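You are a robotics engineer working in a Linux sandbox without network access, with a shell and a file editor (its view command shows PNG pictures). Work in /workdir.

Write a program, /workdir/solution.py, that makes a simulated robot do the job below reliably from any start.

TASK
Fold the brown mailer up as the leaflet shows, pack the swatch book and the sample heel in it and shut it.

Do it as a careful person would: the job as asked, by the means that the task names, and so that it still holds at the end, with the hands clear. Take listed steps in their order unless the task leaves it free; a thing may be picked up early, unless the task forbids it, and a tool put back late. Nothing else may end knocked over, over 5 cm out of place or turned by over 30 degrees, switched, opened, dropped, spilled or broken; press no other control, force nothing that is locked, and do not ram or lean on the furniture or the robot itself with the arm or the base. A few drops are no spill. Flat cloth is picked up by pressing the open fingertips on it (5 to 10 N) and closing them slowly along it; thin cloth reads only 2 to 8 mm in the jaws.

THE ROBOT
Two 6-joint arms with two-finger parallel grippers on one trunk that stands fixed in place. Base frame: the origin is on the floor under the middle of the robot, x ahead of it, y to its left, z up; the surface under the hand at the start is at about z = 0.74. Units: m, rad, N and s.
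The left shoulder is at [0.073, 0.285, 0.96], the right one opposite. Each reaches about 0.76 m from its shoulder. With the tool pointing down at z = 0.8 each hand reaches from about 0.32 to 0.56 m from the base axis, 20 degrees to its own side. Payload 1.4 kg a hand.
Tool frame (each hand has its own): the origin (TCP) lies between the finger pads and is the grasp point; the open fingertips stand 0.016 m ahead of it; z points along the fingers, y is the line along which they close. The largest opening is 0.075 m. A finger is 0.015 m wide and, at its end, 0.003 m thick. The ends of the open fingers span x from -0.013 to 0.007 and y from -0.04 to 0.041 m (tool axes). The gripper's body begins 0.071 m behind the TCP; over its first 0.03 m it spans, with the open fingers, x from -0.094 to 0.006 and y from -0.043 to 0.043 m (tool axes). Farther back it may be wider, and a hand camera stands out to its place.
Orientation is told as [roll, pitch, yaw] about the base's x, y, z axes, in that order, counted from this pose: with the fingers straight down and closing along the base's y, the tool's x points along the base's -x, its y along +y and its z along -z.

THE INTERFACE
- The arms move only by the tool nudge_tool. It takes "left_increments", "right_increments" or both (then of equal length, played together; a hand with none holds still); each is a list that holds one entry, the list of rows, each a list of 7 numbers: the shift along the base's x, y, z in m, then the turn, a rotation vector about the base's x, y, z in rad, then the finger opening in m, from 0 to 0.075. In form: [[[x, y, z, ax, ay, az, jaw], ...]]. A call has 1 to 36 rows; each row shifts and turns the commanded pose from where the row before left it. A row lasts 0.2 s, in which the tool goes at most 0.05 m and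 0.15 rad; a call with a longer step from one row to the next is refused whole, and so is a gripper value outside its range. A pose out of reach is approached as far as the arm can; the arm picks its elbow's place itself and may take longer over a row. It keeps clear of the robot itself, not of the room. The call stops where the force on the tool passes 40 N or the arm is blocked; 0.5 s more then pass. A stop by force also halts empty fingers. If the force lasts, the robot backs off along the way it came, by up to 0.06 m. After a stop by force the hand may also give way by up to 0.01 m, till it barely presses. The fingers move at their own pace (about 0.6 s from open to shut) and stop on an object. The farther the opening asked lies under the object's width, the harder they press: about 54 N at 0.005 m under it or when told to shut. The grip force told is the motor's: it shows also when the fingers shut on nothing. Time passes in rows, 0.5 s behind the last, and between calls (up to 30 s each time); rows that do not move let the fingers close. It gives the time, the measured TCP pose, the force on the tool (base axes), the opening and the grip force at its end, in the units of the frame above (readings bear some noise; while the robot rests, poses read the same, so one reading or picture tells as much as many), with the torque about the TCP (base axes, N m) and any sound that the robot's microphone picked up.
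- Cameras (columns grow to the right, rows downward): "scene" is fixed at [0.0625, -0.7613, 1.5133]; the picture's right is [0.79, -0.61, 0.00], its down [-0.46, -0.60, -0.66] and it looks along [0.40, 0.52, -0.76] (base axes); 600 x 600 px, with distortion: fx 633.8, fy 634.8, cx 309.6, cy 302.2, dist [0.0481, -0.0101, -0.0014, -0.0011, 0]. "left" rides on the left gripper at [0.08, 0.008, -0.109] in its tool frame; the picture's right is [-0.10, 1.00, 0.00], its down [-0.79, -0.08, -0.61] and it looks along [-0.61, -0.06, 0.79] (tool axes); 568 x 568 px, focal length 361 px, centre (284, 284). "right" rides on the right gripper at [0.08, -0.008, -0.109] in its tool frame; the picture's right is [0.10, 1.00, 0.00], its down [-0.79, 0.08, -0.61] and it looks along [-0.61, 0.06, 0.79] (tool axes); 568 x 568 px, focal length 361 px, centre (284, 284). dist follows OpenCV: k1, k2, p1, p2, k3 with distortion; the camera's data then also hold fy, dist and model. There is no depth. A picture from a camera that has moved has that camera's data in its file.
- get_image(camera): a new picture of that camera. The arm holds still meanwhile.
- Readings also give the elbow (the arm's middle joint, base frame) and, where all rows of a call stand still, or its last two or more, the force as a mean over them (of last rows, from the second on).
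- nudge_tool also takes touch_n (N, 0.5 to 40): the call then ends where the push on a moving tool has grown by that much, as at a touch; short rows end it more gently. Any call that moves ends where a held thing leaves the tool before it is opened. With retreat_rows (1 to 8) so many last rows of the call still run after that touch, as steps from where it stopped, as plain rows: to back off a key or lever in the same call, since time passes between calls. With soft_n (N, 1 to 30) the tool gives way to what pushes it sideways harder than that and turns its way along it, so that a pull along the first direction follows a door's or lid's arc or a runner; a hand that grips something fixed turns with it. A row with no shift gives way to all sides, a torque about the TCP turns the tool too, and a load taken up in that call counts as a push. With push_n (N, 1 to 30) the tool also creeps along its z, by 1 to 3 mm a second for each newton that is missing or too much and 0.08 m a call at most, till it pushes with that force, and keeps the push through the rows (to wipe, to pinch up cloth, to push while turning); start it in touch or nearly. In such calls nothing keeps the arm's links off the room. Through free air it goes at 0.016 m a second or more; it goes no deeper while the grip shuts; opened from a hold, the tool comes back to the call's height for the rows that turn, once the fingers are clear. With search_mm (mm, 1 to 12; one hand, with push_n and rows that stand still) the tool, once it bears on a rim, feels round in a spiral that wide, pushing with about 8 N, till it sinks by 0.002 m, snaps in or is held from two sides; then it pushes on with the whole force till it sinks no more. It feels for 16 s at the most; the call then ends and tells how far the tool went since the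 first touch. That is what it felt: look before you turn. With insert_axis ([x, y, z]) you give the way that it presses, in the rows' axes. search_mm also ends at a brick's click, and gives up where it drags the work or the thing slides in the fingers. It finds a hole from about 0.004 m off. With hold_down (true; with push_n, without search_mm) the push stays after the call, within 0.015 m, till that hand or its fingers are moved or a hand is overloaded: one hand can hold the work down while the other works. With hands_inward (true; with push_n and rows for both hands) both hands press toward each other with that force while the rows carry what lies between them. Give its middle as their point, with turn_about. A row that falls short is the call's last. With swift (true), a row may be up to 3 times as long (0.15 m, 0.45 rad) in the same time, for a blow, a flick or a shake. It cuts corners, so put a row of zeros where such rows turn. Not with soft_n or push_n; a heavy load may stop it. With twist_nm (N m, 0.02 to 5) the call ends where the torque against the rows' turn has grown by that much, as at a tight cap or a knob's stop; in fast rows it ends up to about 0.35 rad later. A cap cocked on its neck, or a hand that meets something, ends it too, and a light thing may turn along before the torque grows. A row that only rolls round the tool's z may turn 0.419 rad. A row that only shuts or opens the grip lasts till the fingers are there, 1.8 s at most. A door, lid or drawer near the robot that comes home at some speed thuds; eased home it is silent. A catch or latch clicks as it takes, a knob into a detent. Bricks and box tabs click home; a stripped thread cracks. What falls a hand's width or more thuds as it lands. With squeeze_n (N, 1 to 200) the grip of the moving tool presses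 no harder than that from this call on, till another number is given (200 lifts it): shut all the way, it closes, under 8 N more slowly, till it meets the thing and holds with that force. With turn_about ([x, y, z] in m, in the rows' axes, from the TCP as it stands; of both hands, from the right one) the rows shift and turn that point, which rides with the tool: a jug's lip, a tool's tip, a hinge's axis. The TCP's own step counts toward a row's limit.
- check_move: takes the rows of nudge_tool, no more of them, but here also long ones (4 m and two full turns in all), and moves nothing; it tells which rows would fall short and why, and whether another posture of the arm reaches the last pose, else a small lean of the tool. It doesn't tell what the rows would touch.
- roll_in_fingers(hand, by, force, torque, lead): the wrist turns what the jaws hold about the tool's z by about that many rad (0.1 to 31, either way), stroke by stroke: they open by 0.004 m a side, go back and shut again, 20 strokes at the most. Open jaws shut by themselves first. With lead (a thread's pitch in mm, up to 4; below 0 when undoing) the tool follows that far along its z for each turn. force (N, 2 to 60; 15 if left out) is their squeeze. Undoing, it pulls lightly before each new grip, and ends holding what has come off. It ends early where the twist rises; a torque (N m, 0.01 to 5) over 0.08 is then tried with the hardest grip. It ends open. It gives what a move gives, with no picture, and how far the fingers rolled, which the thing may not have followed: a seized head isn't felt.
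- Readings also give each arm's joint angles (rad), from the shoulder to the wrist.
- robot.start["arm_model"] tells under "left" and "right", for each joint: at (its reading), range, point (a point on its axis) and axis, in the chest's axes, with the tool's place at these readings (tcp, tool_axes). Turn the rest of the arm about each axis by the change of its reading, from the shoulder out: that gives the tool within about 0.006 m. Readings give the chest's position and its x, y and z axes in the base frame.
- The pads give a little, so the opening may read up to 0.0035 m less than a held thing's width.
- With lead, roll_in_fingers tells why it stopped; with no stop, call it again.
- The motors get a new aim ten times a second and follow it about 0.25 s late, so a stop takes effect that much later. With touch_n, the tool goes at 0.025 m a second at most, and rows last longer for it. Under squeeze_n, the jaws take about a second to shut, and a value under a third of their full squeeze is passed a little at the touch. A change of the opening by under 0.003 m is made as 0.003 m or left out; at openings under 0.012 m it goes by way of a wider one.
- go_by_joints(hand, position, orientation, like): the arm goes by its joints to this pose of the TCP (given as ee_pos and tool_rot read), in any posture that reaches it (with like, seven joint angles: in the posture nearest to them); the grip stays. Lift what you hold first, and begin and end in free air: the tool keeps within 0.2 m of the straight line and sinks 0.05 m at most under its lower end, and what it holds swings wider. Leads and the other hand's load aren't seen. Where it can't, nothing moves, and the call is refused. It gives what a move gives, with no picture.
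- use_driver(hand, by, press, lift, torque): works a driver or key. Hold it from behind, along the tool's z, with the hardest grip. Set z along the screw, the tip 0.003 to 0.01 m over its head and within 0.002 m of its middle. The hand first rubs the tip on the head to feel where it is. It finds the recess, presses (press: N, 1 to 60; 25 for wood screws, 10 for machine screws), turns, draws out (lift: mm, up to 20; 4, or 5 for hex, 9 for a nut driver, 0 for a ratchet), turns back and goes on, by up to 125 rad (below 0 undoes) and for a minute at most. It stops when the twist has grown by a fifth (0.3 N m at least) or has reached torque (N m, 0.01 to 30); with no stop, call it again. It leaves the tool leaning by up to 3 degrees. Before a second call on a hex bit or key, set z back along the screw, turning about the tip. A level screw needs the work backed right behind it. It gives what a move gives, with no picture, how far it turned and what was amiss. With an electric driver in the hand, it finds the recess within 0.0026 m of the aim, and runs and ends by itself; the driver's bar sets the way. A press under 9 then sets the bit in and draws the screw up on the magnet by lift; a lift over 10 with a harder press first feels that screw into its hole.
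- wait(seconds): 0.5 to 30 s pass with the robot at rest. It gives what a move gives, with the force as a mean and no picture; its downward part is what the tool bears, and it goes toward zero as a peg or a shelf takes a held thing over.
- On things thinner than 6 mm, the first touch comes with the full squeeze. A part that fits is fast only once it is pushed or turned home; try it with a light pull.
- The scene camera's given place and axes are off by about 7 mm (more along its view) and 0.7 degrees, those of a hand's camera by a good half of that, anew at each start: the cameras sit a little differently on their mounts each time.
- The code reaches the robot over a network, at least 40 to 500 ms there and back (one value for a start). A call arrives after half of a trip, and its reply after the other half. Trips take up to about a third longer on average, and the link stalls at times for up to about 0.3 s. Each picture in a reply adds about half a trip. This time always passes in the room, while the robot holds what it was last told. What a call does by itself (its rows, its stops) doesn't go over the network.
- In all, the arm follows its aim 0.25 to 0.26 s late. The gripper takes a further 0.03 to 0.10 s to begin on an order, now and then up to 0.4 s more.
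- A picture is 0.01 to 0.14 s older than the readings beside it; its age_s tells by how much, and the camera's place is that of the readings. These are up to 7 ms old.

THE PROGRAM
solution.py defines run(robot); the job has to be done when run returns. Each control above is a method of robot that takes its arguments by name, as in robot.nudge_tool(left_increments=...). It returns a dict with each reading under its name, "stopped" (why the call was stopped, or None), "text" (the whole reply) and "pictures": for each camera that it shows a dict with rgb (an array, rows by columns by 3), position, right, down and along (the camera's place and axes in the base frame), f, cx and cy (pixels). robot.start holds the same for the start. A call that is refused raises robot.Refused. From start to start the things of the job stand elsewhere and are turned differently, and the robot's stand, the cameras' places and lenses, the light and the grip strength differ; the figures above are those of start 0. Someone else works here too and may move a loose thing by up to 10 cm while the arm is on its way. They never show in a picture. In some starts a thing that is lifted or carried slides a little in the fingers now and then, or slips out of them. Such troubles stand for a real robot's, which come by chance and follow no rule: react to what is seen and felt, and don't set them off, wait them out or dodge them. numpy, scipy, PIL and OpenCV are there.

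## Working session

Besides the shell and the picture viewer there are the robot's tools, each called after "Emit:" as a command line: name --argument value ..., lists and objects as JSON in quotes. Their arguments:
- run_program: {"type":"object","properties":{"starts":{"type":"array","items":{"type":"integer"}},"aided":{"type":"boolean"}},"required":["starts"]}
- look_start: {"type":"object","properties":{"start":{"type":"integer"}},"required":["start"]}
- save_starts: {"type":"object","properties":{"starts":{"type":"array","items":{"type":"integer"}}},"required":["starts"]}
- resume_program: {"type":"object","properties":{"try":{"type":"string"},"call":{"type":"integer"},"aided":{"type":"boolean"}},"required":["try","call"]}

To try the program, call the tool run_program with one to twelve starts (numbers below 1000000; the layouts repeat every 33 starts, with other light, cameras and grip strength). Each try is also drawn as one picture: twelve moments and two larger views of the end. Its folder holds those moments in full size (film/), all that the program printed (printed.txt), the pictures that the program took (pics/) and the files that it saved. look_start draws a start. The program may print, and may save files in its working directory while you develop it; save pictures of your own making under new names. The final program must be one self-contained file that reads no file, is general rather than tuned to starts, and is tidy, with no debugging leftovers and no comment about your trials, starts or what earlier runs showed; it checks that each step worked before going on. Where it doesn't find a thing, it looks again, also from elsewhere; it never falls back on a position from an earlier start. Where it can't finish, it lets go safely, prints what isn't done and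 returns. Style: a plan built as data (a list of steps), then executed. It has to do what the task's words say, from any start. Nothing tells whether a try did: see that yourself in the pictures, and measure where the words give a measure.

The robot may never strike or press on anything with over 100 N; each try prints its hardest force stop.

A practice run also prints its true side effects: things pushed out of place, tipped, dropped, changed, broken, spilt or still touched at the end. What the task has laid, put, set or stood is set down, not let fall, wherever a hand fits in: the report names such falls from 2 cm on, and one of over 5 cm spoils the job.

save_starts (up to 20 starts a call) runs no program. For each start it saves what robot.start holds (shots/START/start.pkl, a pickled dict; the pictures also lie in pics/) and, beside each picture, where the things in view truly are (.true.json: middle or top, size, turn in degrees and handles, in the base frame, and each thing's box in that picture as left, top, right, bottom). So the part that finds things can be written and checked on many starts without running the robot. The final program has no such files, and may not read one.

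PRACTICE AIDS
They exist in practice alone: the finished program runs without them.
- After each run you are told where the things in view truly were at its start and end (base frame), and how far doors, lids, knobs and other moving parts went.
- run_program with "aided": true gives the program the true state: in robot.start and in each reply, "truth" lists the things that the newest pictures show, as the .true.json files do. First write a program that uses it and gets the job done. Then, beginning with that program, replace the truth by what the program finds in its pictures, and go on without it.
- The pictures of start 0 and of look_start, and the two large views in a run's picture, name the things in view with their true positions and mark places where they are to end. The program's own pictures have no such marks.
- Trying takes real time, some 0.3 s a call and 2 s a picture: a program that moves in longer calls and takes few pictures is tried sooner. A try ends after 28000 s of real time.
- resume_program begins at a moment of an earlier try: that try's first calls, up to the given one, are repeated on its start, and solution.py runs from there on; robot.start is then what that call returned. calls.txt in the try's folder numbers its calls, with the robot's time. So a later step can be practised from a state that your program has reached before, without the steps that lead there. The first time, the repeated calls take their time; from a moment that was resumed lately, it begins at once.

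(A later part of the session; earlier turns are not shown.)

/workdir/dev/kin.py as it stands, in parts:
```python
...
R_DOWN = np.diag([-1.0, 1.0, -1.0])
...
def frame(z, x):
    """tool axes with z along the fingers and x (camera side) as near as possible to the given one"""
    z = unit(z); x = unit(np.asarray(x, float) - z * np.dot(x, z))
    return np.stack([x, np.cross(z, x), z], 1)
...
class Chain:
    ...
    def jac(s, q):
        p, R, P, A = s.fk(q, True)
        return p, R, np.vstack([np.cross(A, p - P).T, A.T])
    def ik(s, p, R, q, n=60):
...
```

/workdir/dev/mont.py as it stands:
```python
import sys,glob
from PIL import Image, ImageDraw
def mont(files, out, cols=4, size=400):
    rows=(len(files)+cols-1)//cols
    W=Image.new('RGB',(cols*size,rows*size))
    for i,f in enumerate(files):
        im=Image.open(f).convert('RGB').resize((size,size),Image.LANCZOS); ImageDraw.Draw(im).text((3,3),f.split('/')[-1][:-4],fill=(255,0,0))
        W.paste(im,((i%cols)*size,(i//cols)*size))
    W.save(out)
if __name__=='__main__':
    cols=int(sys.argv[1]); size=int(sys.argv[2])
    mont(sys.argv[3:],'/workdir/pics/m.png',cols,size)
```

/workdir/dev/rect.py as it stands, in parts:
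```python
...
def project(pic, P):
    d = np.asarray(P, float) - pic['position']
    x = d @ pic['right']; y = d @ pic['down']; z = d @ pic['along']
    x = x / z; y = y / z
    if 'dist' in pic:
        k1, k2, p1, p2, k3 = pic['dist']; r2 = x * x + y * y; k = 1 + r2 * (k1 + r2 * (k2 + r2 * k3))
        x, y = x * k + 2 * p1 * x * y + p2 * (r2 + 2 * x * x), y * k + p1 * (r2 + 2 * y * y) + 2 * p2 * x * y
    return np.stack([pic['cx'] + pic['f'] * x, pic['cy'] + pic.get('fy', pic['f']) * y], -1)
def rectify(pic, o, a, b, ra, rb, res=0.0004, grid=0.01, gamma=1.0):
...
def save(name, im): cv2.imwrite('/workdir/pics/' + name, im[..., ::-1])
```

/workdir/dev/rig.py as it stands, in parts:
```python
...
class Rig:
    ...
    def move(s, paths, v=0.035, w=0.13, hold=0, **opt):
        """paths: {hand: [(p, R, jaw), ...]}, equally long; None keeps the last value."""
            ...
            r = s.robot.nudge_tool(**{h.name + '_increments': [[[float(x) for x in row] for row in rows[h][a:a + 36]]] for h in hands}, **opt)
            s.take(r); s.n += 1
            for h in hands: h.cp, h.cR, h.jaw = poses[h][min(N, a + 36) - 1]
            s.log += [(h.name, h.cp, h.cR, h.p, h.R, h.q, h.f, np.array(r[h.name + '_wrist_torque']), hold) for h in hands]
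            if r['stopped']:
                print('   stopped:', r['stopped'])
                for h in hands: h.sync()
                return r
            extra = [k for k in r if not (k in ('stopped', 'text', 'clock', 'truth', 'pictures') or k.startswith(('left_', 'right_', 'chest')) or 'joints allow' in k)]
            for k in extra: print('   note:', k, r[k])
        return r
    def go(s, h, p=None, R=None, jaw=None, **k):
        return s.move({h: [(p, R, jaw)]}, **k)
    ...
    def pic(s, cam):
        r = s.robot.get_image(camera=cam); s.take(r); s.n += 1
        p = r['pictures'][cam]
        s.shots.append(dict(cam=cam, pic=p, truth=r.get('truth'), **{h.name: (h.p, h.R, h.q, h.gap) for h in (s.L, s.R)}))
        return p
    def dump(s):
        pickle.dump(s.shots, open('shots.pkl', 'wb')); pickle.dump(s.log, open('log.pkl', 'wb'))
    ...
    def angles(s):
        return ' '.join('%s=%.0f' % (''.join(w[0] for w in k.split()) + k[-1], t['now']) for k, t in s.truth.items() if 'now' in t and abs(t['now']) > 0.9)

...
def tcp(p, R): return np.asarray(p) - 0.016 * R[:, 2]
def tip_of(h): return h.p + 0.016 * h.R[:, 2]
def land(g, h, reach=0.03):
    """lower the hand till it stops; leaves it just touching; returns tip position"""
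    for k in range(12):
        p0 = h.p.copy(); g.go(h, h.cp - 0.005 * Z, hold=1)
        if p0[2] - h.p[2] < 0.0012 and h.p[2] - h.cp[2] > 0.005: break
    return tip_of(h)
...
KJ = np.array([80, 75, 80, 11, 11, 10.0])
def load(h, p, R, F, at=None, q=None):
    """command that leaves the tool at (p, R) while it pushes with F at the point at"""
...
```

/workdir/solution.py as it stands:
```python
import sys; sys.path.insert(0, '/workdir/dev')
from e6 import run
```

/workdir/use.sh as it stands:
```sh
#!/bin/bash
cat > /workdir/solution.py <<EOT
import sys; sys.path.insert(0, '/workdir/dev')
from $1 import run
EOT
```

View /workdir/pics/leaf.png

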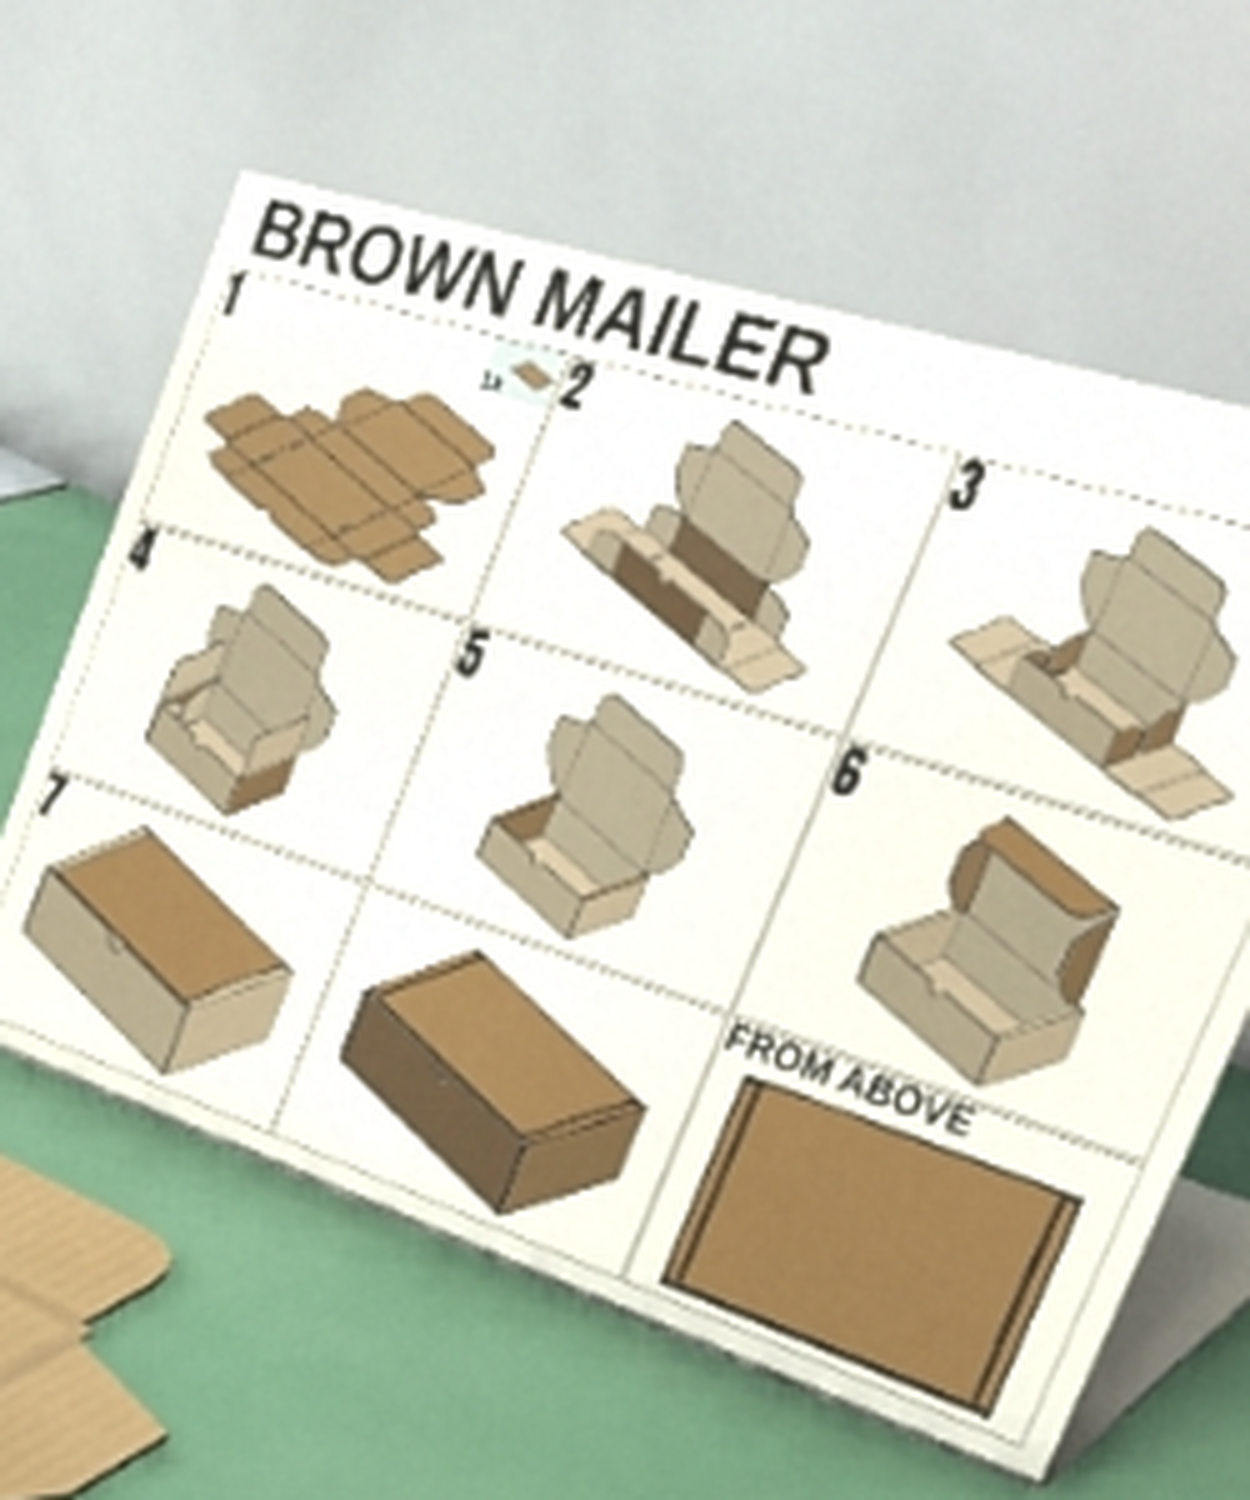

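```bash
cd /workdir; python3 -c "
import json
for t in json.load(open('shots/5/pics/000_scene.true.json'))['things']: print(t)
" | head -40; python3 dev/mont.py 4 400 runs/004_start0/pics/0[0-3][1-9]_*.png runs/004_start0/pics/0[1-3]0_*.png 2>/dev/null || python3 dev/mont.py 4 400 $(ls runs/004_start0/pics/*.png | tail -n +4)
```

```text
{'name': 'brown mailer', 'centre': [0.395, -0.087, 0.741], 'size': [0.206, 0.128, 0.003], 'yaw': -88.0, 'tilt': 0, 'foot_top_z': [0.74, 0.743], 'box': [283, 280, 379, 362]}
{'name': 'swatch book', 'centre': [0.324, 0.266, 0.748], 'size': [0.1, 0.044, 0.017], 'yaw': 124.0, 'tilt': 0, 'foot_top_z': [0.74, 0.757], 'box': [296, 454, 352, 534]}
{'name': 'brown mailer inside', 'top': [0.399, -0.087, 0.743], 'size': [0.162, 0.101], 'yaw': -88.0}
{'name': 'sample heel', 'centre': [0.369, -0.461, 0.748], 'size': [0.064, 0.056, 0.017], 'yaw': 30.0, 'tilt': 0, 'foot_top_z': [0.74, 0.757], 'box': [368, 194, 401, 215]}
{'name': 'brown mailer left front ear', 'centre': [0.297, 0.039, 0.741], 'handles': [[0.3, 0.062, 0.741]], 'moves': 'turns', 'axis': [1.0, 0.03, 0.0], 'pivot': [0.296, 0.01, 0.741], 'now': -0.0, 'shut_open': [90.0, 0.0], 'box': [355, 360, 396, 394]}
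{'name': 'brown mailer left wall top', 'centre': [0.39, 0.083, 0.741], 'moves': 'turns', 'axis': [1.0, 0.03, 0.0], 'pivot': [0.39, 0.079, 0.741], 'now': 0.0, 'shut_open': [90.0, 0.0], 'box': [274, 376, 350, 393]}
{'name': 'brown mailer left outer wall', 'centre': [0.391, 0.048, 0.741], 'moves': 'turns', 'axis': [1.0, 0.03, 0.0], 'pivot': [0.392, 0.016, 0.741], 'now': 0.0, 'shut_open': [90.0, 0.0], 'box': [272, 348, 359, 391]}
{'name': 'brown mailer left inner wall', 'centre': [0.389, 0.117, 0.741], 'handles': [[0.388, 0.14, 0.741]], 'moves': 'turns', 'axis': [1.0, 0.03, 0.0], 'pivot': [0.39, 0.086, 0.741], 'now': 0.0, 'shut_open': [90.0, 0.0], 'box': [264, 379, 350, 425]}
{'name': 'brown mailer right front ear', 'centre': [0.305, -0.218, 0.741], 'handles': [[0.31, -0.241, 0.741]], 'moves': 'turns', 'axis': [-1.0, -0.03, 0.0], 'pivot': [0.302, -0.19, 0.741], 'now': -0.0, 'shut_open': [90.0, 0.0], 'box': [381, 266, 412, 289]}
{'name': 'brown mailer left back ear', 'centre': [0.485, 0.045, 0.741], 'handles': [[0.481, 0.068, 0.741]], 'moves': 'turns', 'axis': [1.0, 0.03, 0.0], 'pivot': [0.488, 0.016, 0.741], 'now': 0.0, 'shut_open': [90.0, 0.0], 'box': [244, 341, 282, 372]}
{'name': 'brown mailer right outer wall', 'centre': [0.4, -0.222, 0.741], 'moves': 'turns', 'axis': [-1.0, -0.03, 0.0], 'pivot': [0.399, -0.19, 0.741], 'now': 0.0, 'shut_open': [90.0, 0.0], 'box': [357, 261, 385, 283]}
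{'name': 'brown mailer right wall top', 'centre': [0.401, -0.257, 0.741], 'moves': 'turns', 'axis': [-1.0, -0.03, 0.0], 'pivot': [0.401, -0.253, 0.741], 'now': 0.0, 'shut_open': [90.0, 0.0], 'box': [369, 260, 383, 263]}
{'name': 'brown mailer right inner wall', 'centre': [0.402, -0.291, 0.741], 'handles': [[0.402, -0.314, 0.741]], 'moves': 'turns', 'axis': [-1.0, -0.03, 0.0], 'pivot': [0.401, -0.26, 0.741], 'now': 0.0, 'shut_open': [90.0, 0.0], 'box': [370, 241, 385, 261]}
{'name': 'brown mailer front wall', 'centre': [0.3, -0.09, 0.741], 'moves': 'turns', 'axis': [-0.03, 1.0, 0.0], 'pivot': [0.331, -0.089, 0.741], 'now': 0.0, 'shut_open': [90.0, 0.0], 'box': [359, 284, 412, 368]}
{'name': 'brown mailer right back ear', 'centre': [0.494, -0.212, 0.741], 'handles': [[0.49, -0.236, 0.741]], 'moves': 'turns', 'axis': [-1.0, -0.03, 0.0], 'pivot': [0.495, -0.184, 0.741], 'now': 0.0, 'shut_open': [90.0, 0.0], 'box': [293, 252, 317, 261]}
{'name': 'brown mailer back wall', 'centre': [0.491, -0.084, 0.741], 'moves': 'turns', 'axis': [0.03, -1.0, 0.0], 'pivot': [0.459, -0.085, 0.741], 'now': -0.0, 'shut_open': [90.0, 0.0], 'box': [248, 270, 309, 347]}
```

View /workdir/pics/m.png

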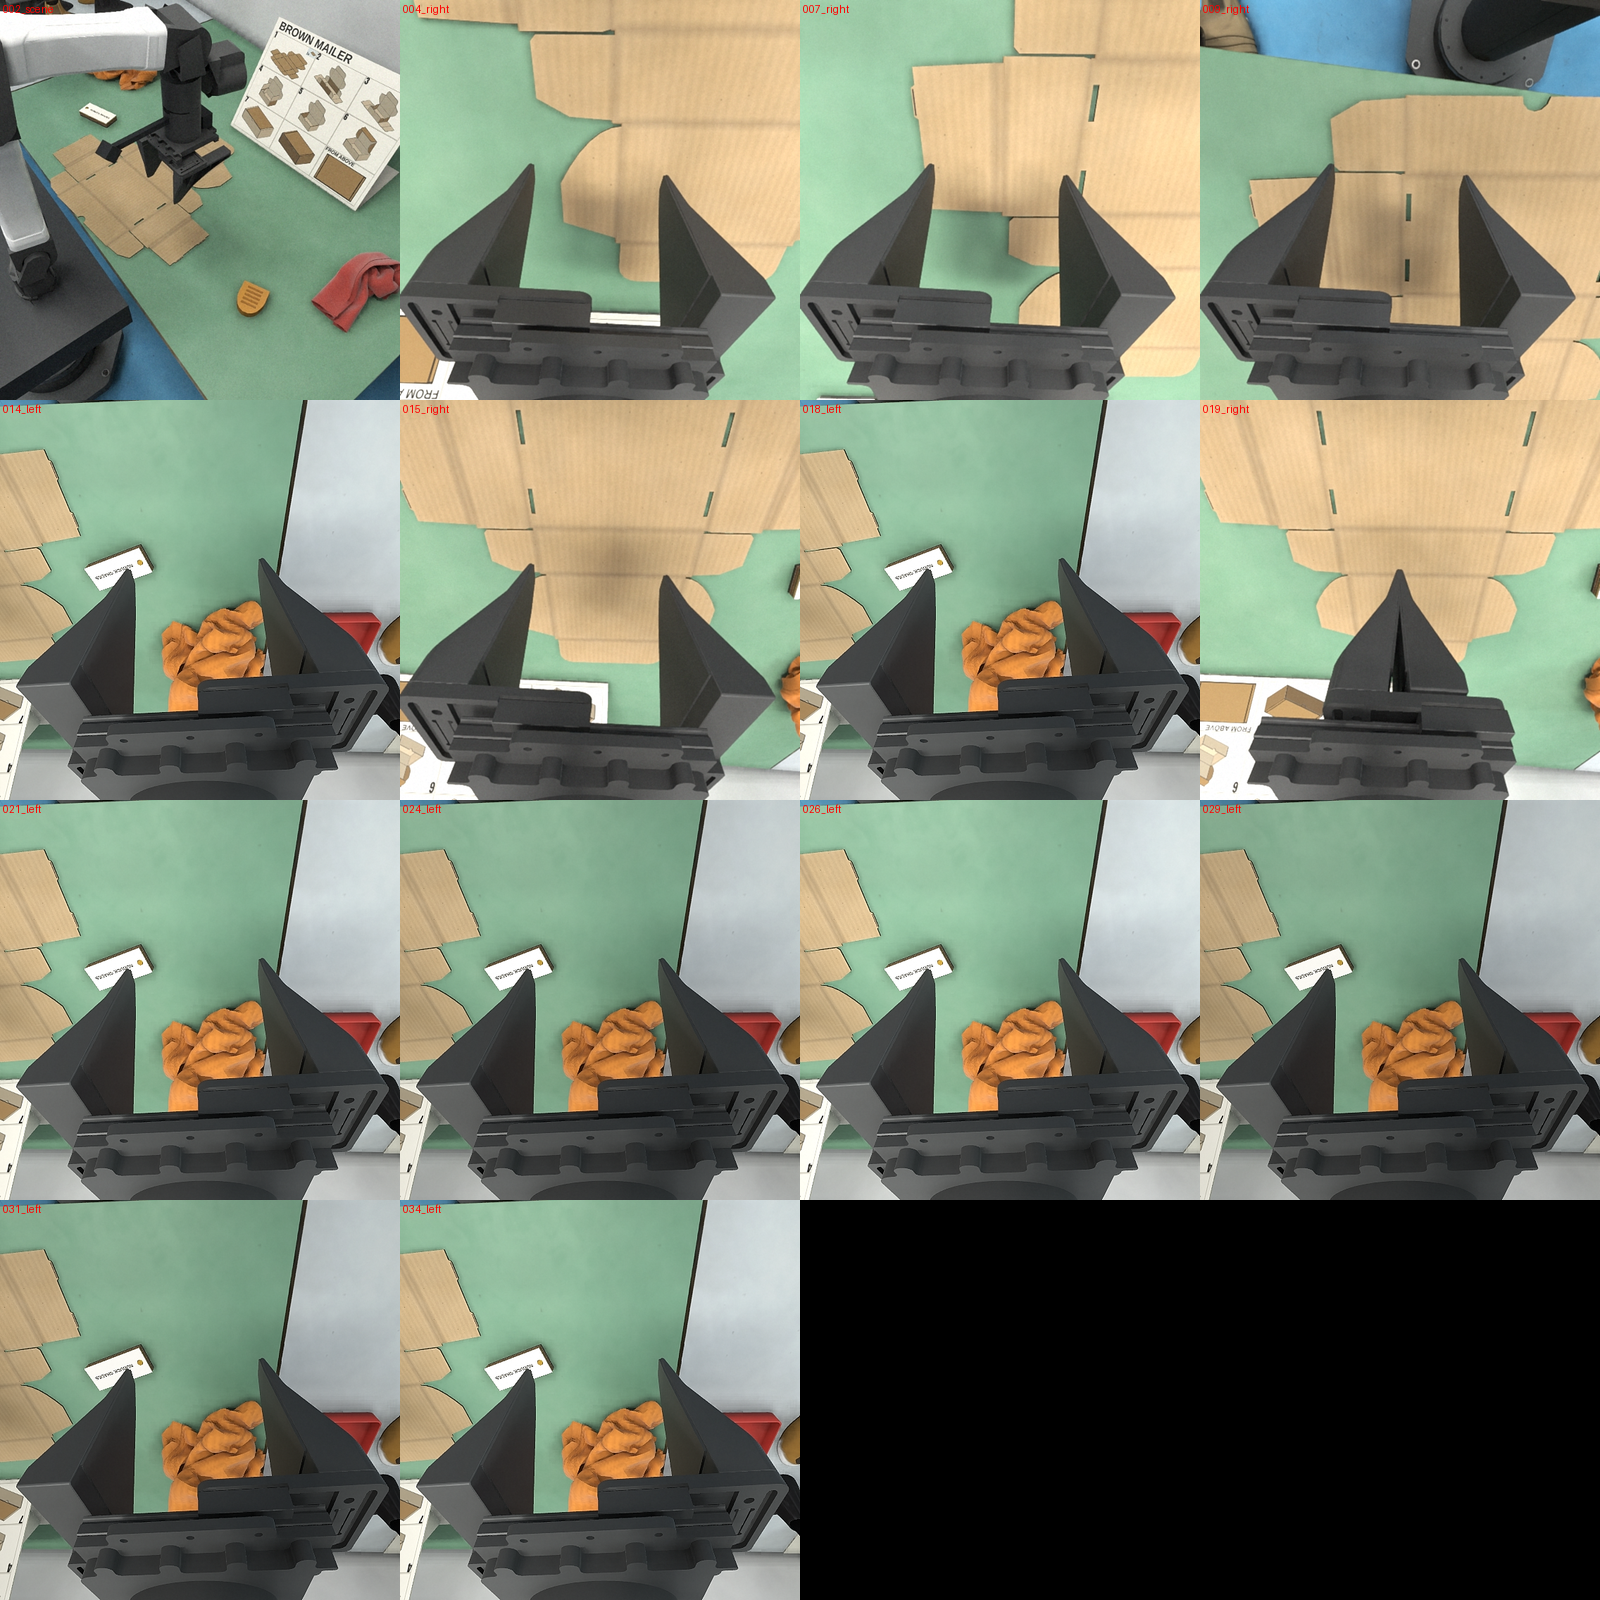

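```bash
cd /workdir; cat runs/004_start0/solution.py; cat dev/e2.py | head -40
```

```text
import sys; sys.path.insert(0, '/workdir/dev')
from e1 import run
from rig import *
def run(robot):
    g = Rig(robot); L, R = g.L, g.R
    g.move({L: [([0.3, 0.32, 1.0], R_DOWN)], R: [([0.3, -0.35, 1.0], R_DOWN)]})
    P = np.array([0.38, -0.12, 0.93])
    p, Rr = look_pose(np.array([0.40, 0.2, 0.98]), [0.42, -0.12, 1.08], [0.7, 0, -0.7])
    q, e = L.chain.ik(p, Rr, [0.5,-0.1,2.4,-0.3,1.05,-1.06]); print(p, e, q)
    g.joints(L, p, Rr)
    g.go(R, P, R_DOWN)
    for yaw in [0, 0.8, 1.57, -0.8, -1.57]:
        for jaw in [0.075, 0.0]:
            g.go(R, P + np.array([0.044, 0, 0]) - rot([0, 0, yaw]) @ np.array([0.044, 0, 0]), rot([0, 0, yaw]) @ R_DOWN, jaw, hold=4); g.pic('left')
    g.dump()
```

```bash
cd /workdir; cat > dev/t5.py <<'EOF'
from rect import *
import sys
ims=[]
for n in range(33):
    st=pickle.load(open(f'/workdir/shots/{n}/start.pkl','rb'))
    T={}
    for c in ('scene','left','right'):
        for t in json.load(open(f'/workdir/shots/{n}/pics/000_{c}.true.json'))['things']: T[t['name']]=t
    m=T['brown mailer']; b=T.get('swatch book'); h=T.get('sample heel')
    print(n, m['centre'][:2], m['yaw']+90, 'book', b and (b['centre'][:2], b['yaw']), 'heel', h and (h['centre'][:2], h['yaw']), 'cam', np.round(st['pictures']['scene']['position'],2), [k for k in T if not k.startswith(('brown','swatch','sample'))])
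    im=rectify(st['pictures']['scene'], np.array([0,0,0.74]), np.array([0,-1,0.]), np.array([-1,0,0.]), (-0.6,0.7), (-0.95,-0.05), res=0.004, grid=0)
    cv2.putText(im,str(n),(3,15),0,0.6,(255,0,0),2)
    for x in (0.2,0.4,0.6): cv2.drawMarker(im,(150,int((0.95-x)/0.004)),(255,0,0),0,8)
    ims.append(im)
ims+= [ims[0]*0]*2
save('m.png', np.vstack([np.hstack(ims[i:i+5]) for i in range(0,35,5)]))
EOF
cd dev; python3 t5.py
```

```text
0 [0.33, -0.109] 6.0 book ([0.415, 0.182], -70.0) heel ([0.379, -0.516], 25.0) cam [ 0.06 -0.76  1.51] []
1 [0.374, -0.162] 10.0 book ([0.37, 0.207], 177.0) heel ([0.433, -0.519], -16.0) cam [-0.14 -1.46  1.74] []
2 [0.347, -0.077] 22.0 book ([0.409, 0.19], -15.0) heel ([0.323, -0.499], 23.0) cam [ 0.16 -0.76  1.63] []
3 [0.474, -0.089] -50.0 book ([0.393, 0.251], 42.0) heel ([0.45, -0.433], -14.0) cam [0.22 0.9  1.67] []
4 [0.454, -0.177] 36.0 book ([0.528, 0.163], 100.0) heel ([0.469, -0.51], -14.0) cam [ 0.32 -0.65  1.71] []
5 [0.395, -0.087] 2.0 book ([0.324, 0.266], 124.0) heel ([0.369, -0.461], 30.0) cam [0.22 0.7  1.48] []
6 [0.482, -0.099] -27.0 book ([0.365, 0.239], 158.0) heel ([0.418, -0.46], -4.0) cam [0.39 0.53 1.66] []
7 [0.437, -0.184] -8.0 book ([0.385, 0.15], 1.0) heel ([0.412, -0.53], -20.0) cam [0.53 0.64 1.4 ] []
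8 [0.318, -0.123] 1.0 book ([0.394, 0.267], -61.0) heel ([0.375, -0.467], -10.0) cam [ 0.14 -0.79  1.42] ['orange t-shirt']
9 [0.409, -0.107] -32.0 book ([0.386, 0.213], -176.0) heel ([0.424, -0.457], -2.0) cam [0.05 0.65 1.84] []
10 [0.451, -0.124] 37.0 book ([0.407, 0.247], -86.0) heel ([0.388, -0.466], -10.0) cam [0.36 0.69 1.41] []
11 [0.355, -0.085] 6.0 book ([0.464, 0.266], -115.0) heel ([0.395, -0.447], -8.0) cam [-0.19  0.42  1.52] []
12 [0.44, -0.153] -26.0 book ([0.452, 0.189], -80.0) heel ([0.429, -0.513], 5.0) cam [0.39 0.56 1.64] []
13 [0.369, -0.129] -4.0 book ([0.388, 0.209], -84.0) heel ([0.416, -0.458], -6.0) cam [ 0.33 -0.76  1.57] []
14 [0.399, 0.0] 40.0 book ([0.244, 0.287], -24.0) heel ([0.654, -0.276], 49.0) cam [ 0.62 -0.67  1.58] []
15 [0.361, -0.134] -1.0 book ([0.451, 0.187], 122.0) heel ([0.441, -0.491], 27.0) cam [0.2  0.47 1.66] ['orange t-shirt', 'red cloth']
16 [0.443, -0.18] -1.0 book ([0.476, 0.216], 109.0) heel ([0.379, -0.487], -2.0) cam [ 0.43 -0.81  1.62] []
17 [0.339, -0.062] 11.0 book ([0.428, 0.222], -55.0) heel ([0.391, -0.459], -23.0) cam [ 0.02 -0.84  1.36] []
18 [0.321, -0.091] 16.0 book ([0.328, 0.269], -176.0) heel ([0.285, -0.443], -5.0) cam [ 0.07 -0.72  1.56] []
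19 [0.401, -0.176] 15.0 book ([0.409, 0.17], 119.0) heel ([0.443, -0.542], 12.0) cam [ 0.03 -1.19  1.55] []
20 [0.456, -0.014] -76.0 book ([0.465, 0.207], 3.0) heel ([0.422, -0.449], -11.0) cam [0.28 0.36 1.65] []
21 [0.474, -0.17] 89.0 book ([0.416, 0.236], 35.0) heel ([0.412, -0.467], -31.0) cam [ 0.33 -0.76  1.63] []
22 [0.313, -0.087] -3.0 book ([0.416, 0.223], -33.0) heel ([0.395, -0.458], -21.0) cam [-0.53 -1.7   2.03] []
23 [0.294, -0.025] 12.0 book ([0.347, 0.318], 147.0) heel ([0.297, -0.39], -9.0) cam [ 0.36 -0.8   1.51] []
24 [0.406, -0.052] 15.0 book ([0.421, 0.248], -48.0) heel ([0.419, -0.439], 22.0) cam [-0.02  1.06  2.01] []
25 [0.437, -0.134] 44.0 book ([0.361, 0.195], -44.0) heel ([0.364, -0.488], 17.0) cam [0.2  0.63 1.94] []
26 [0.405, -0.121] -13.0 book ([0.377, 0.263], -160.0) heel ([0.409, -0.469], -8.0) cam [0.24 0.56 1.6 ] []
27 [0.452, -0.101] -28.0 book ([0.364, 0.273], -179.0) heel ([0.444, -0.441], -8.0) cam [ 0.23 -0.67  1.61] []
28 [0.335, -0.163] 25.0 book ([0.4, 0.186], 125.0) heel ([0.348, -0.503], -12.0) cam [0.3  0.71 1.87] []
29 [0.445, -0.153] -9.0 book ([0.375, 0.181], 44.0) heel ([0.379, -0.516], -6.0) cam [0.22 0.95 1.56] []
30 [0.359, -0.229] -32.0 book ([0.412, 0.152], 141.0) heel ([0.351, -0.558], 10.0) cam [0.28 0.49 1.49] []
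31 [0.447, -0.149] -31.0 book ([0.454, 0.182], 172.0) heel ([0.445, -0.501], -12.0) cam [ 0.44 -0.66  1.73] []
32 [0.375, -0.167] 17.0 book ([0.433, 0.157], -175.0) heel ([0.411, -0.491], -3.0) cam [0.43 0.63 1.35] []
```

View /workdir/pics/m.png

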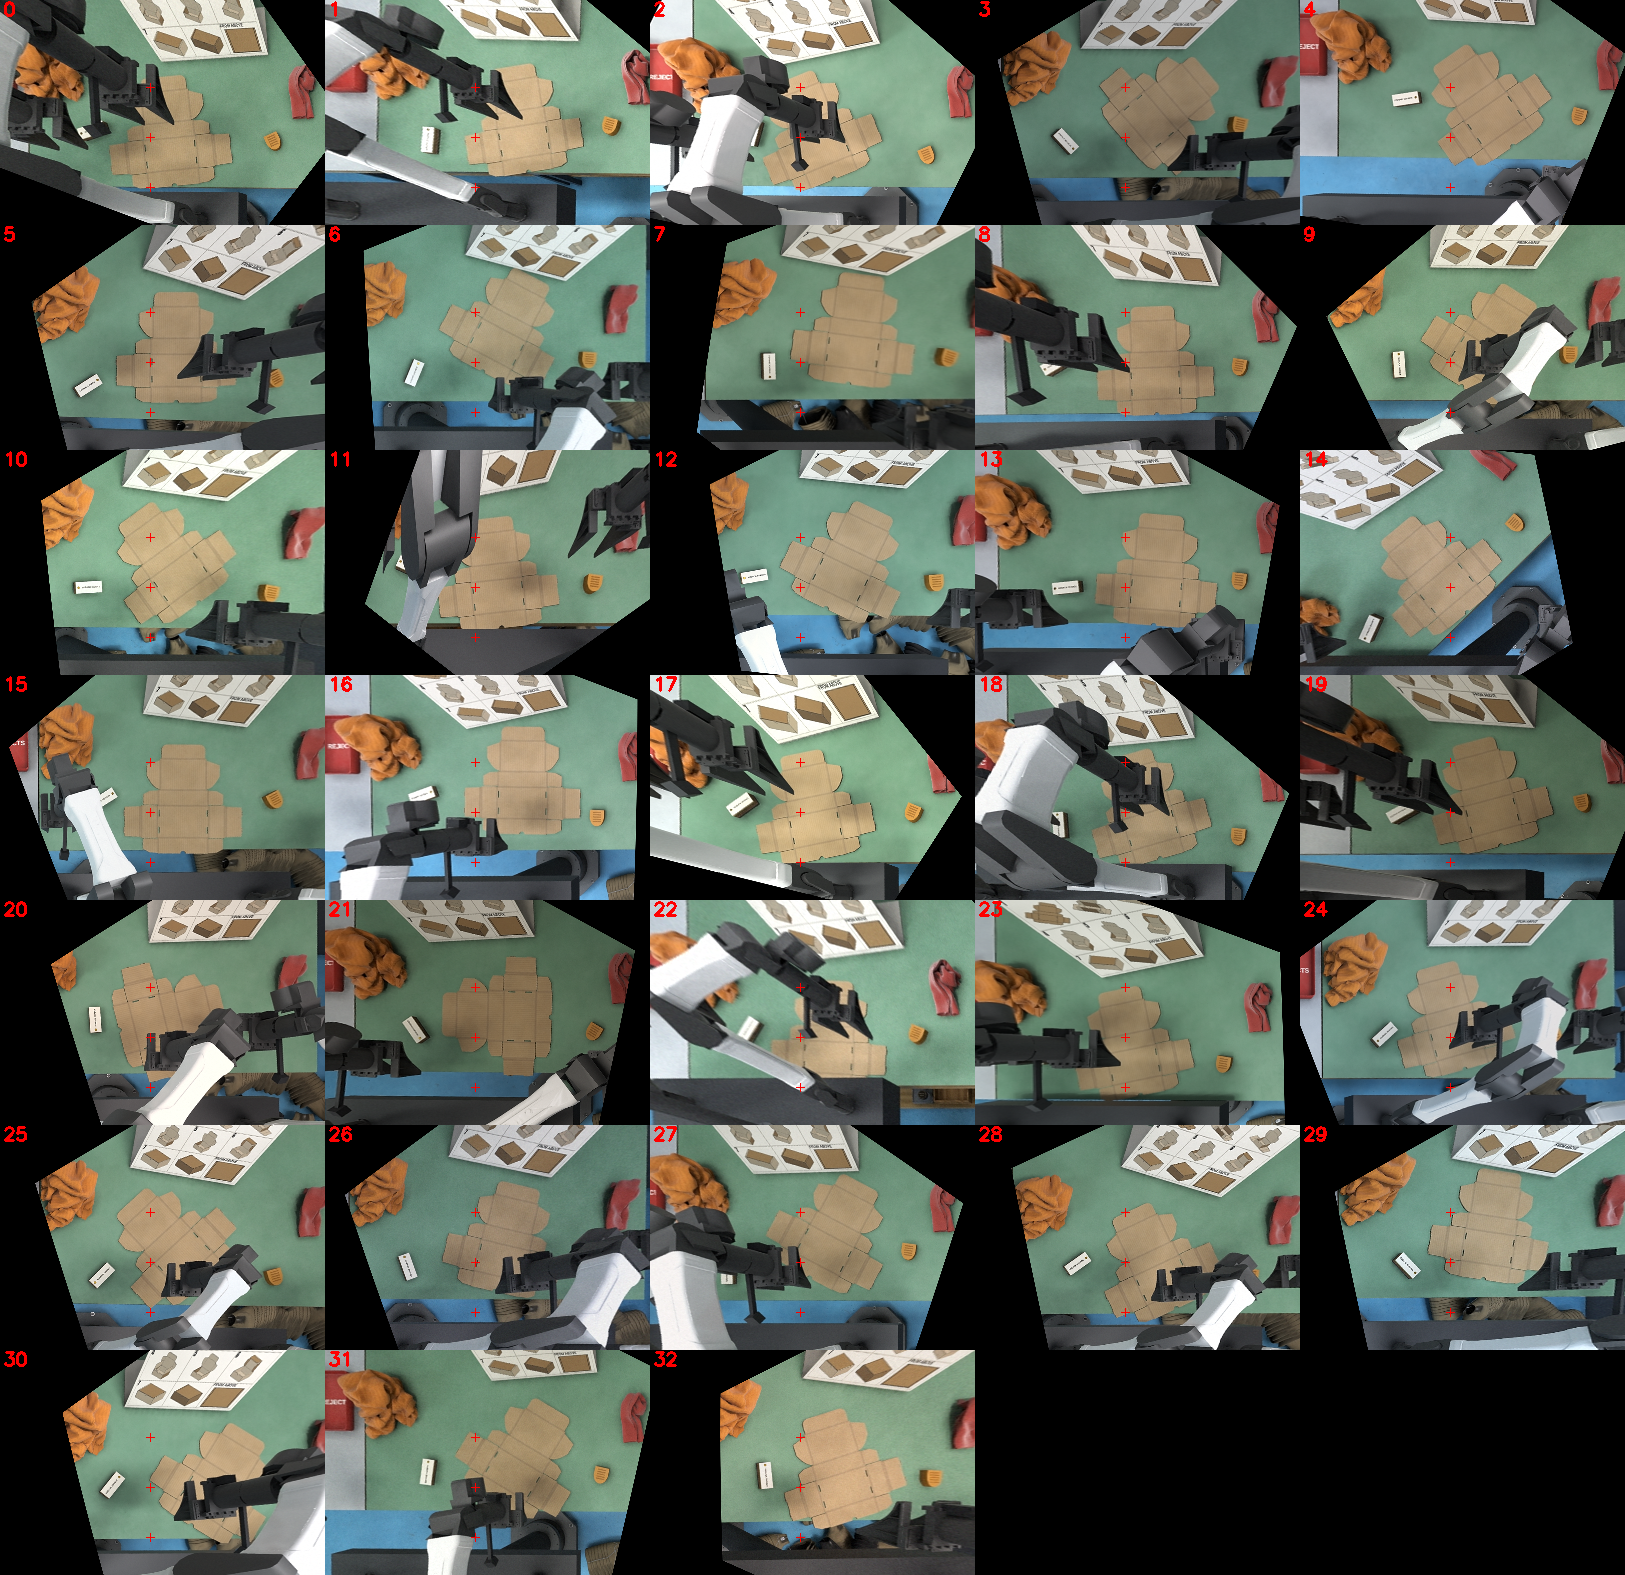

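```bash
cd /workdir
cat > dev/sk.py <<'EOF'
from rig import *
rad = np.radians
def sn(a): return np.sin(rad(a))
def cs(a): return np.cos(rad(a))
class Side:
    """mailer frame mirrored so that +w is the hand's own side"""
    def __init__(s, g, h, O=None, yaw=None):
        if O is None:
            m = g.truth['brown mailer']; O = m['centre'][:2]; yaw = rad(m['yaw'] + 90)
        s.g, s.h = g, h; s.O = np.array([*O, 0.74]); s.dz = getattr(h, 'dz', 0)
        s.M = np.array([[np.cos(yaw), -np.sin(yaw) * h.side, 0], [np.sin(yaw), np.cos(yaw) * h.side, 0], [0, 0, 1]])
    def pose(s, tip, point=(0, 0, -1), cam=(-1, 0, 0), jaw=0.0, F=(0, 0, 0), finger=None):
        R = frame(s.M @ point, s.M @ cam); p = s.O + s.M @ (np.array(tip) / 1000) + getattr(s.h, 'dz', 0) * Z
        c = p.copy()
        if finger is not None: c = p - R[:, 1] * np.sign(R[:, 1] @ s.M @ finger) * jaw / 2
        return (*load(s.h, tcp(c, R), R, s.M @ np.array(F, float), at=p), jaw)
    def tip(s, finger=None):
        h = s.h; p = tip_of(h) - getattr(h, 'dz', 0) * Z
        if finger is not None: p = p + h.R[:, 1] * np.sign(h.R[:, 1] @ s.M @ finger) * h.gap / 2
        return (s.M.T @ (p - s.O) * 1000).round(1)
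    def force(s):
        """force the hand exerts, from the joint deflection"""
        h = s.h; qc, _ = h.chain.ik(h.cp, h.cR, h.q); qm, _ = h.chain.ik(h.p, h.R, h.q)
        p, R, J = h.chain.jac(qm); r = 0.016 * R[:, 2]; Jt = J[:3] + np.cross(J[3:].T, r).T
        w = np.array([.3, .3, .3, 1, 1, 1])
        return (s.M.T @ np.linalg.lstsq(Jt.T * w[:, None], KJ * (qc - qm) * w, rcond=None)[0]).round(1)
def park(g, *hands):
    g.move({h: [([h.cp[0], h.cp[1], max(h.cp[2], 0.87)],), ([0.30, 0.27 * h.side, 0.95], R_DOWN)] for h in hands})
def mailer(g):
    m = g.truth['brown mailer']; return 'mailer %s yaw %.0f tilt %s' % (m['centre'], m['yaw'] + 90, m.get('tilt'))
def shift_book(g, to):
    L = g.L; b = g.truth['swatch book']; a = rad((b['yaw'] - 90) % 180 + 90); c = np.array(b['centre'])
    R = frame(-Z, [np.cos(a), np.sin(a), 0]); R2 = frame(-Z, [-1, 0, 0]); T = np.array([*to, c[2]])
    g.move({L: [(c + 0.1 * Z, R, 0.075), (c + 0.012 * Z,)]}, hold=2)
    g.go(L, jaw=0.0, hold=4, squeeze_n=20)
    g.move({L: [(c + 0.07 * Z,), (T + 0.07 * Z, R2), (T + 0.012 * Z,)]}, hold=2)
    g.go(L, jaw=0.075, hold=3); g.go(L, T + 0.12 * Z)
def drag(g, to):
    m = g.truth['brown mailer']; O = np.array(m['centre'][:2]); yaw = rad(m['yaw'] + 90)
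    def P(h, t, z, f): return Side(g, h, O + t * (np.array(to) - O), yaw * (1 - t)).pose((-20, 90, z), (0.2, -0.3, -1), (-1, 0.5, 0), 0, (0, 0, -f))
    H = (g.L, g.R)
    g.move({h: [P(h, 0, 100, 0), P(h, 0, 15, 0)] for h in H})
    g.move({h: [P(h, 0, 3, 0), P(h, 0, 3, 7)] for h in H}, v=0.008, hold=2)
    g.move({h: [P(h, t, 3, 7) for t in np.linspace(0.2, 1, 5)] for h in H}, v=0.012, hold=3)
    g.move({h: [P(h, 1, 3, 0), P(h, 1, 60, 0)] for h in H}, v=0.015)
EOF
cat > dev/e7.py <<'EOF'
from sk import *
def run(robot):
    g = Rig(robot); L, R = g.L, g.R
    park(g, L, R); g.pic('scene')
    shift_book(g, (0.33, 0.33)); drag(g, (0.37, 0)); park(g, L, R); g.pic('scene'); print(mailer(g), g.n)
    l, r = Side(g, L), Side(g, R)
    hold = lambda z, f: l.pose((50, -30, z), (0, -0.3, -1), (0, 1, 0), 0, (0, 0, -f))
    def pad(th, fr=0, ft=0, rr=63, t=0.15, dz=0):
        return r.pose((-64 - rr * cs(th), 30, rr * sn(th) + dz), (t, -0.15, -1), (0, 1, 0), 0.075, fr * np.array([cs(th), 0, -sn(th)]) + ft * np.array([sn(th), 0, cs(th)]), finger=(-1, 0, 0))
    g.move({L: [hold(60, 0)], R: [pad(0, rr=75, dz=60)]}, hold=1)
    g.move({L: [hold(3, 0), hold(3, 20)], R: [pad(0, rr=75, dz=10)]}, v=0.01, hold=2)
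    land(g, R); R.dz = r.tip((-1, 0, 0))[2] / 1000; print('dz', R.dz, g.n)
    g.move({R: [pad(0, 0, -0.5, 75), pad(0, 1.5, -0.5), pad(0, 8, -0.5)]}, v=0.003, hold=3)
    print(r.tip((-1, 0, 0)), r.force())
    for th in (5, 10, 15, 20, 30, 40, 55):
        g.move({R: [pad(th, 8, 2)]}, v=0.0015, hold=3); g.pic('right'); print(th, r.tip((-1, 0, 0)), r.force(), g.angles(), mailer(g))
    g.dump()
EOF
./use.sh e7
```

```text
(no output)
```

Emit:
run_program --starts '[5]' --aided true

```text
start 5: the program ran to its end; ended at 62 s after 33 calls; force stops 0; side effects: mailer is still touched; mailer front is still touched; picture: runs/017_start5/film.png
truly, at the start (base frame, m): brown mailer middle [0.395, -0.087, 0.741], turned -88.0 degrees; swatch book middle [0.324, 0.266, 0.748], turned 124.0 degrees; brown mailer inside top [0.399, -0.087, 0.743], turned -88.0 degrees; sample heel middle [0.369, -0.461, 0.748], turned 30.0 degrees; brown mailer left front ear middle [0.297, 0.039, 0.741], turned to -0.0 degrees (shut 90.0, open 0.0); brown mailer left wall top middle [0.39, 0.083, 0.741], turned to 0.0 degrees (shut 90.0, open 0.0); brown mailer left outer wall middle [0.391, 0.048, 0.741], turned to 0.0 degrees (shut 90.0, open 0.0); brown mailer left inner wall middle [0.389, 0.117, 0.741], turned to 0.0 degrees (shut 90.0, open 0.0); brown mailer right front ear middle [0.305, -0.218, 0.741], turned to -0.0 degrees (shut 90.0, open 0.0); brown mailer left back ear middle [0.485, 0.045, 0.741], turned to 0.0 degrees (shut 90.0, open 0.0); brown mailer right outer wall middle [0.4, -0.222, 0.741], turned to 0.0 degrees (shut 90.0, open 0.0); brown mailer right wall top middle [0.401, -0.257, 0.741], turned to 0.0 degrees (shut 90.0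, open 0.0); brown mailer right inner wall middle [0.402, -0.291, 0.741], turned to 0.0 degrees (shut 90.0, open 0.0); brown mailer front wall middle [0.3, -0.09, 0.741], turned to 0.0 degrees (shut 90.0, open 0.0); brown mailer right back ear middle [0.494, -0.212, 0.741], turned to 0.0 degrees (shut 90.0, open 0.0); brown mailer back wall middle [0.491, -0.084, 0.741], turned to -0.0 degrees (shut 90.0, open 0.0)
truly, at the end (base frame, m): brown mailer middle [0.384, -0.041, 0.742], turned -89.0 degrees; swatch book middle [0.304, 0.274, 0.748], turned 123.0 degrees; brown mailer inside top [0.388, -0.041, 0.743], turned -89.0 degrees; brown mailer back wall middle [0.48, -0.04, 0.741], turned to 0.0 degrees (shut 90.0, open 0.0); brown mailer front wall middle [0.289, -0.042, 0.742], turned to 0.0 degrees (shut 90.0, open 0.0); brown mailer right front ear middle [0.291, -0.171, 0.742], turned to 0.0 degrees (shut 90.0, open 0.0); brown mailer right back ear middle [0.48, -0.169, 0.742], turned to 0.0 degrees (shut 90.0, open 0.0); brown mailer right outer wall middle [0.386, -0.176, 0.742], turned to 0.0 degrees (shut 90.0, open 0.0); brown mailer lid middle [0.574, -0.039, 0.741], turned to -0.0 degrees (shut 90.0, open 0.0); brown mailer left back ear middle [0.477, 0.088, 0.742], turned to 0.0 degrees (shut 90.0, open 0.0); brown mailer right wall top middle [0.386, -0.211, 0.742], turned to -0.0 degrees (shut 90.0, open 0.0); brown mailer left outer wall middle [0.383, 0.094, 0.742], turned to -0.0 degrees (shut 90.0, open 0.0); brown mailer right lid wing middle [0.576, -0.155, 0.742], turned to 0.0 degrees (shut 90.0, open 0.0); brown mailer left front ear middle [0.289, 0.086, 0.742], turned to 0.0 degrees (shut 90.0, open 0.0); brown mailer right inner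 wall middle [0.386, -0.246, 0.742], turned to -0.0 degrees (shut 90.0, open 0.0); brown mailer left lid wing middle [0.574, 0.076, 0.742], turned to 0.0 degrees (shut 90.0, open 0.0)
truly, parts that move: brown mailer left front ear turns from 90 (shut) to 0 (open) degrees: -0 at the start, -0 to -0 on the way, 0 at the end; brown mailer left wall top turns from 90 (shut) to 0 (open) degrees: 0 at the start, 0 to 0.1 on the way, 0.1 at the end; brown mailer left outer wall turns from 90 (shut) to 0 (open) degrees: 0 at the start, 0 to 0 on the way, -0 at the end; brown mailer left inner wall turns from 90 (shut) to 0 (open) degrees: 0 at the start, 0 to 0 on the way, 0 at the end; brown mailer right front ear turns from 90 (shut) to 0 (open) degrees: -0 at the start, -0 to -0 on the way, 0 at the end; brown mailer left back ear turns from 90 (shut) to 0 (open) degrees: 0 at the start, 0 to 0 on the way, 0 at the end; brown mailer right outer wall turns from 90 (shut) to 0 (open) degrees: 0 at the start, 0 to 0 on the way, 0 at the end; brown mailer right wall top turns from 90 (shut) to 0 (open) degrees: 0 at the start, 0 to 0 on the way, -0 at the end
mailer [0.384, -0.041, 0.742] yaw 1 tilt 0 13
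dz 0.0032 18
   note: right hand out of reach, approached as far as the arm can row 13 (row 13: the arm would meet the other arm; short by 0.003 m and 0.017 rad)
[-133.2   28.7    1.5] [ 9.7  0.1 -3.1]
5 [-133.2   28.7    1.5] [8.2 0.6 3.5]  mailer [0.384, -0.041, 0.742] yaw 1 tilt 0
10 [-133.2   28.7    1.5] [7.2 1.1 7.5]  mailer [0.384, -0.041, 0.742] yaw 1 tilt 0
15 [-133.2   28.7    1.5] [ 6.2  1.7 11.1]  mailer [0.384, -0.041, 0.742] yaw 1 tilt 0
20 [-133.2   28.7    1.5] [ 5.3  2.2 14.6]  mailer [0.384, -0.041, 0.742] yaw 1 tilt 0
30 [-133.2   28.7    1.5] [ 3.7  3.1 20.4]  mailer [0.384, -0.041, 0.742] yaw 1 tilt 0
40 [-133.2   28.7    1.5] [ 2.4  4.  24.8]  mailer [0.384, -0.041, 0.742] yaw 1 tilt 0
55 [-133.2   28.7    1.5] [ 1.2  5.  28.6]  mailer [0.384, -0.041, 0.742] yaw 1 tilt 0
```

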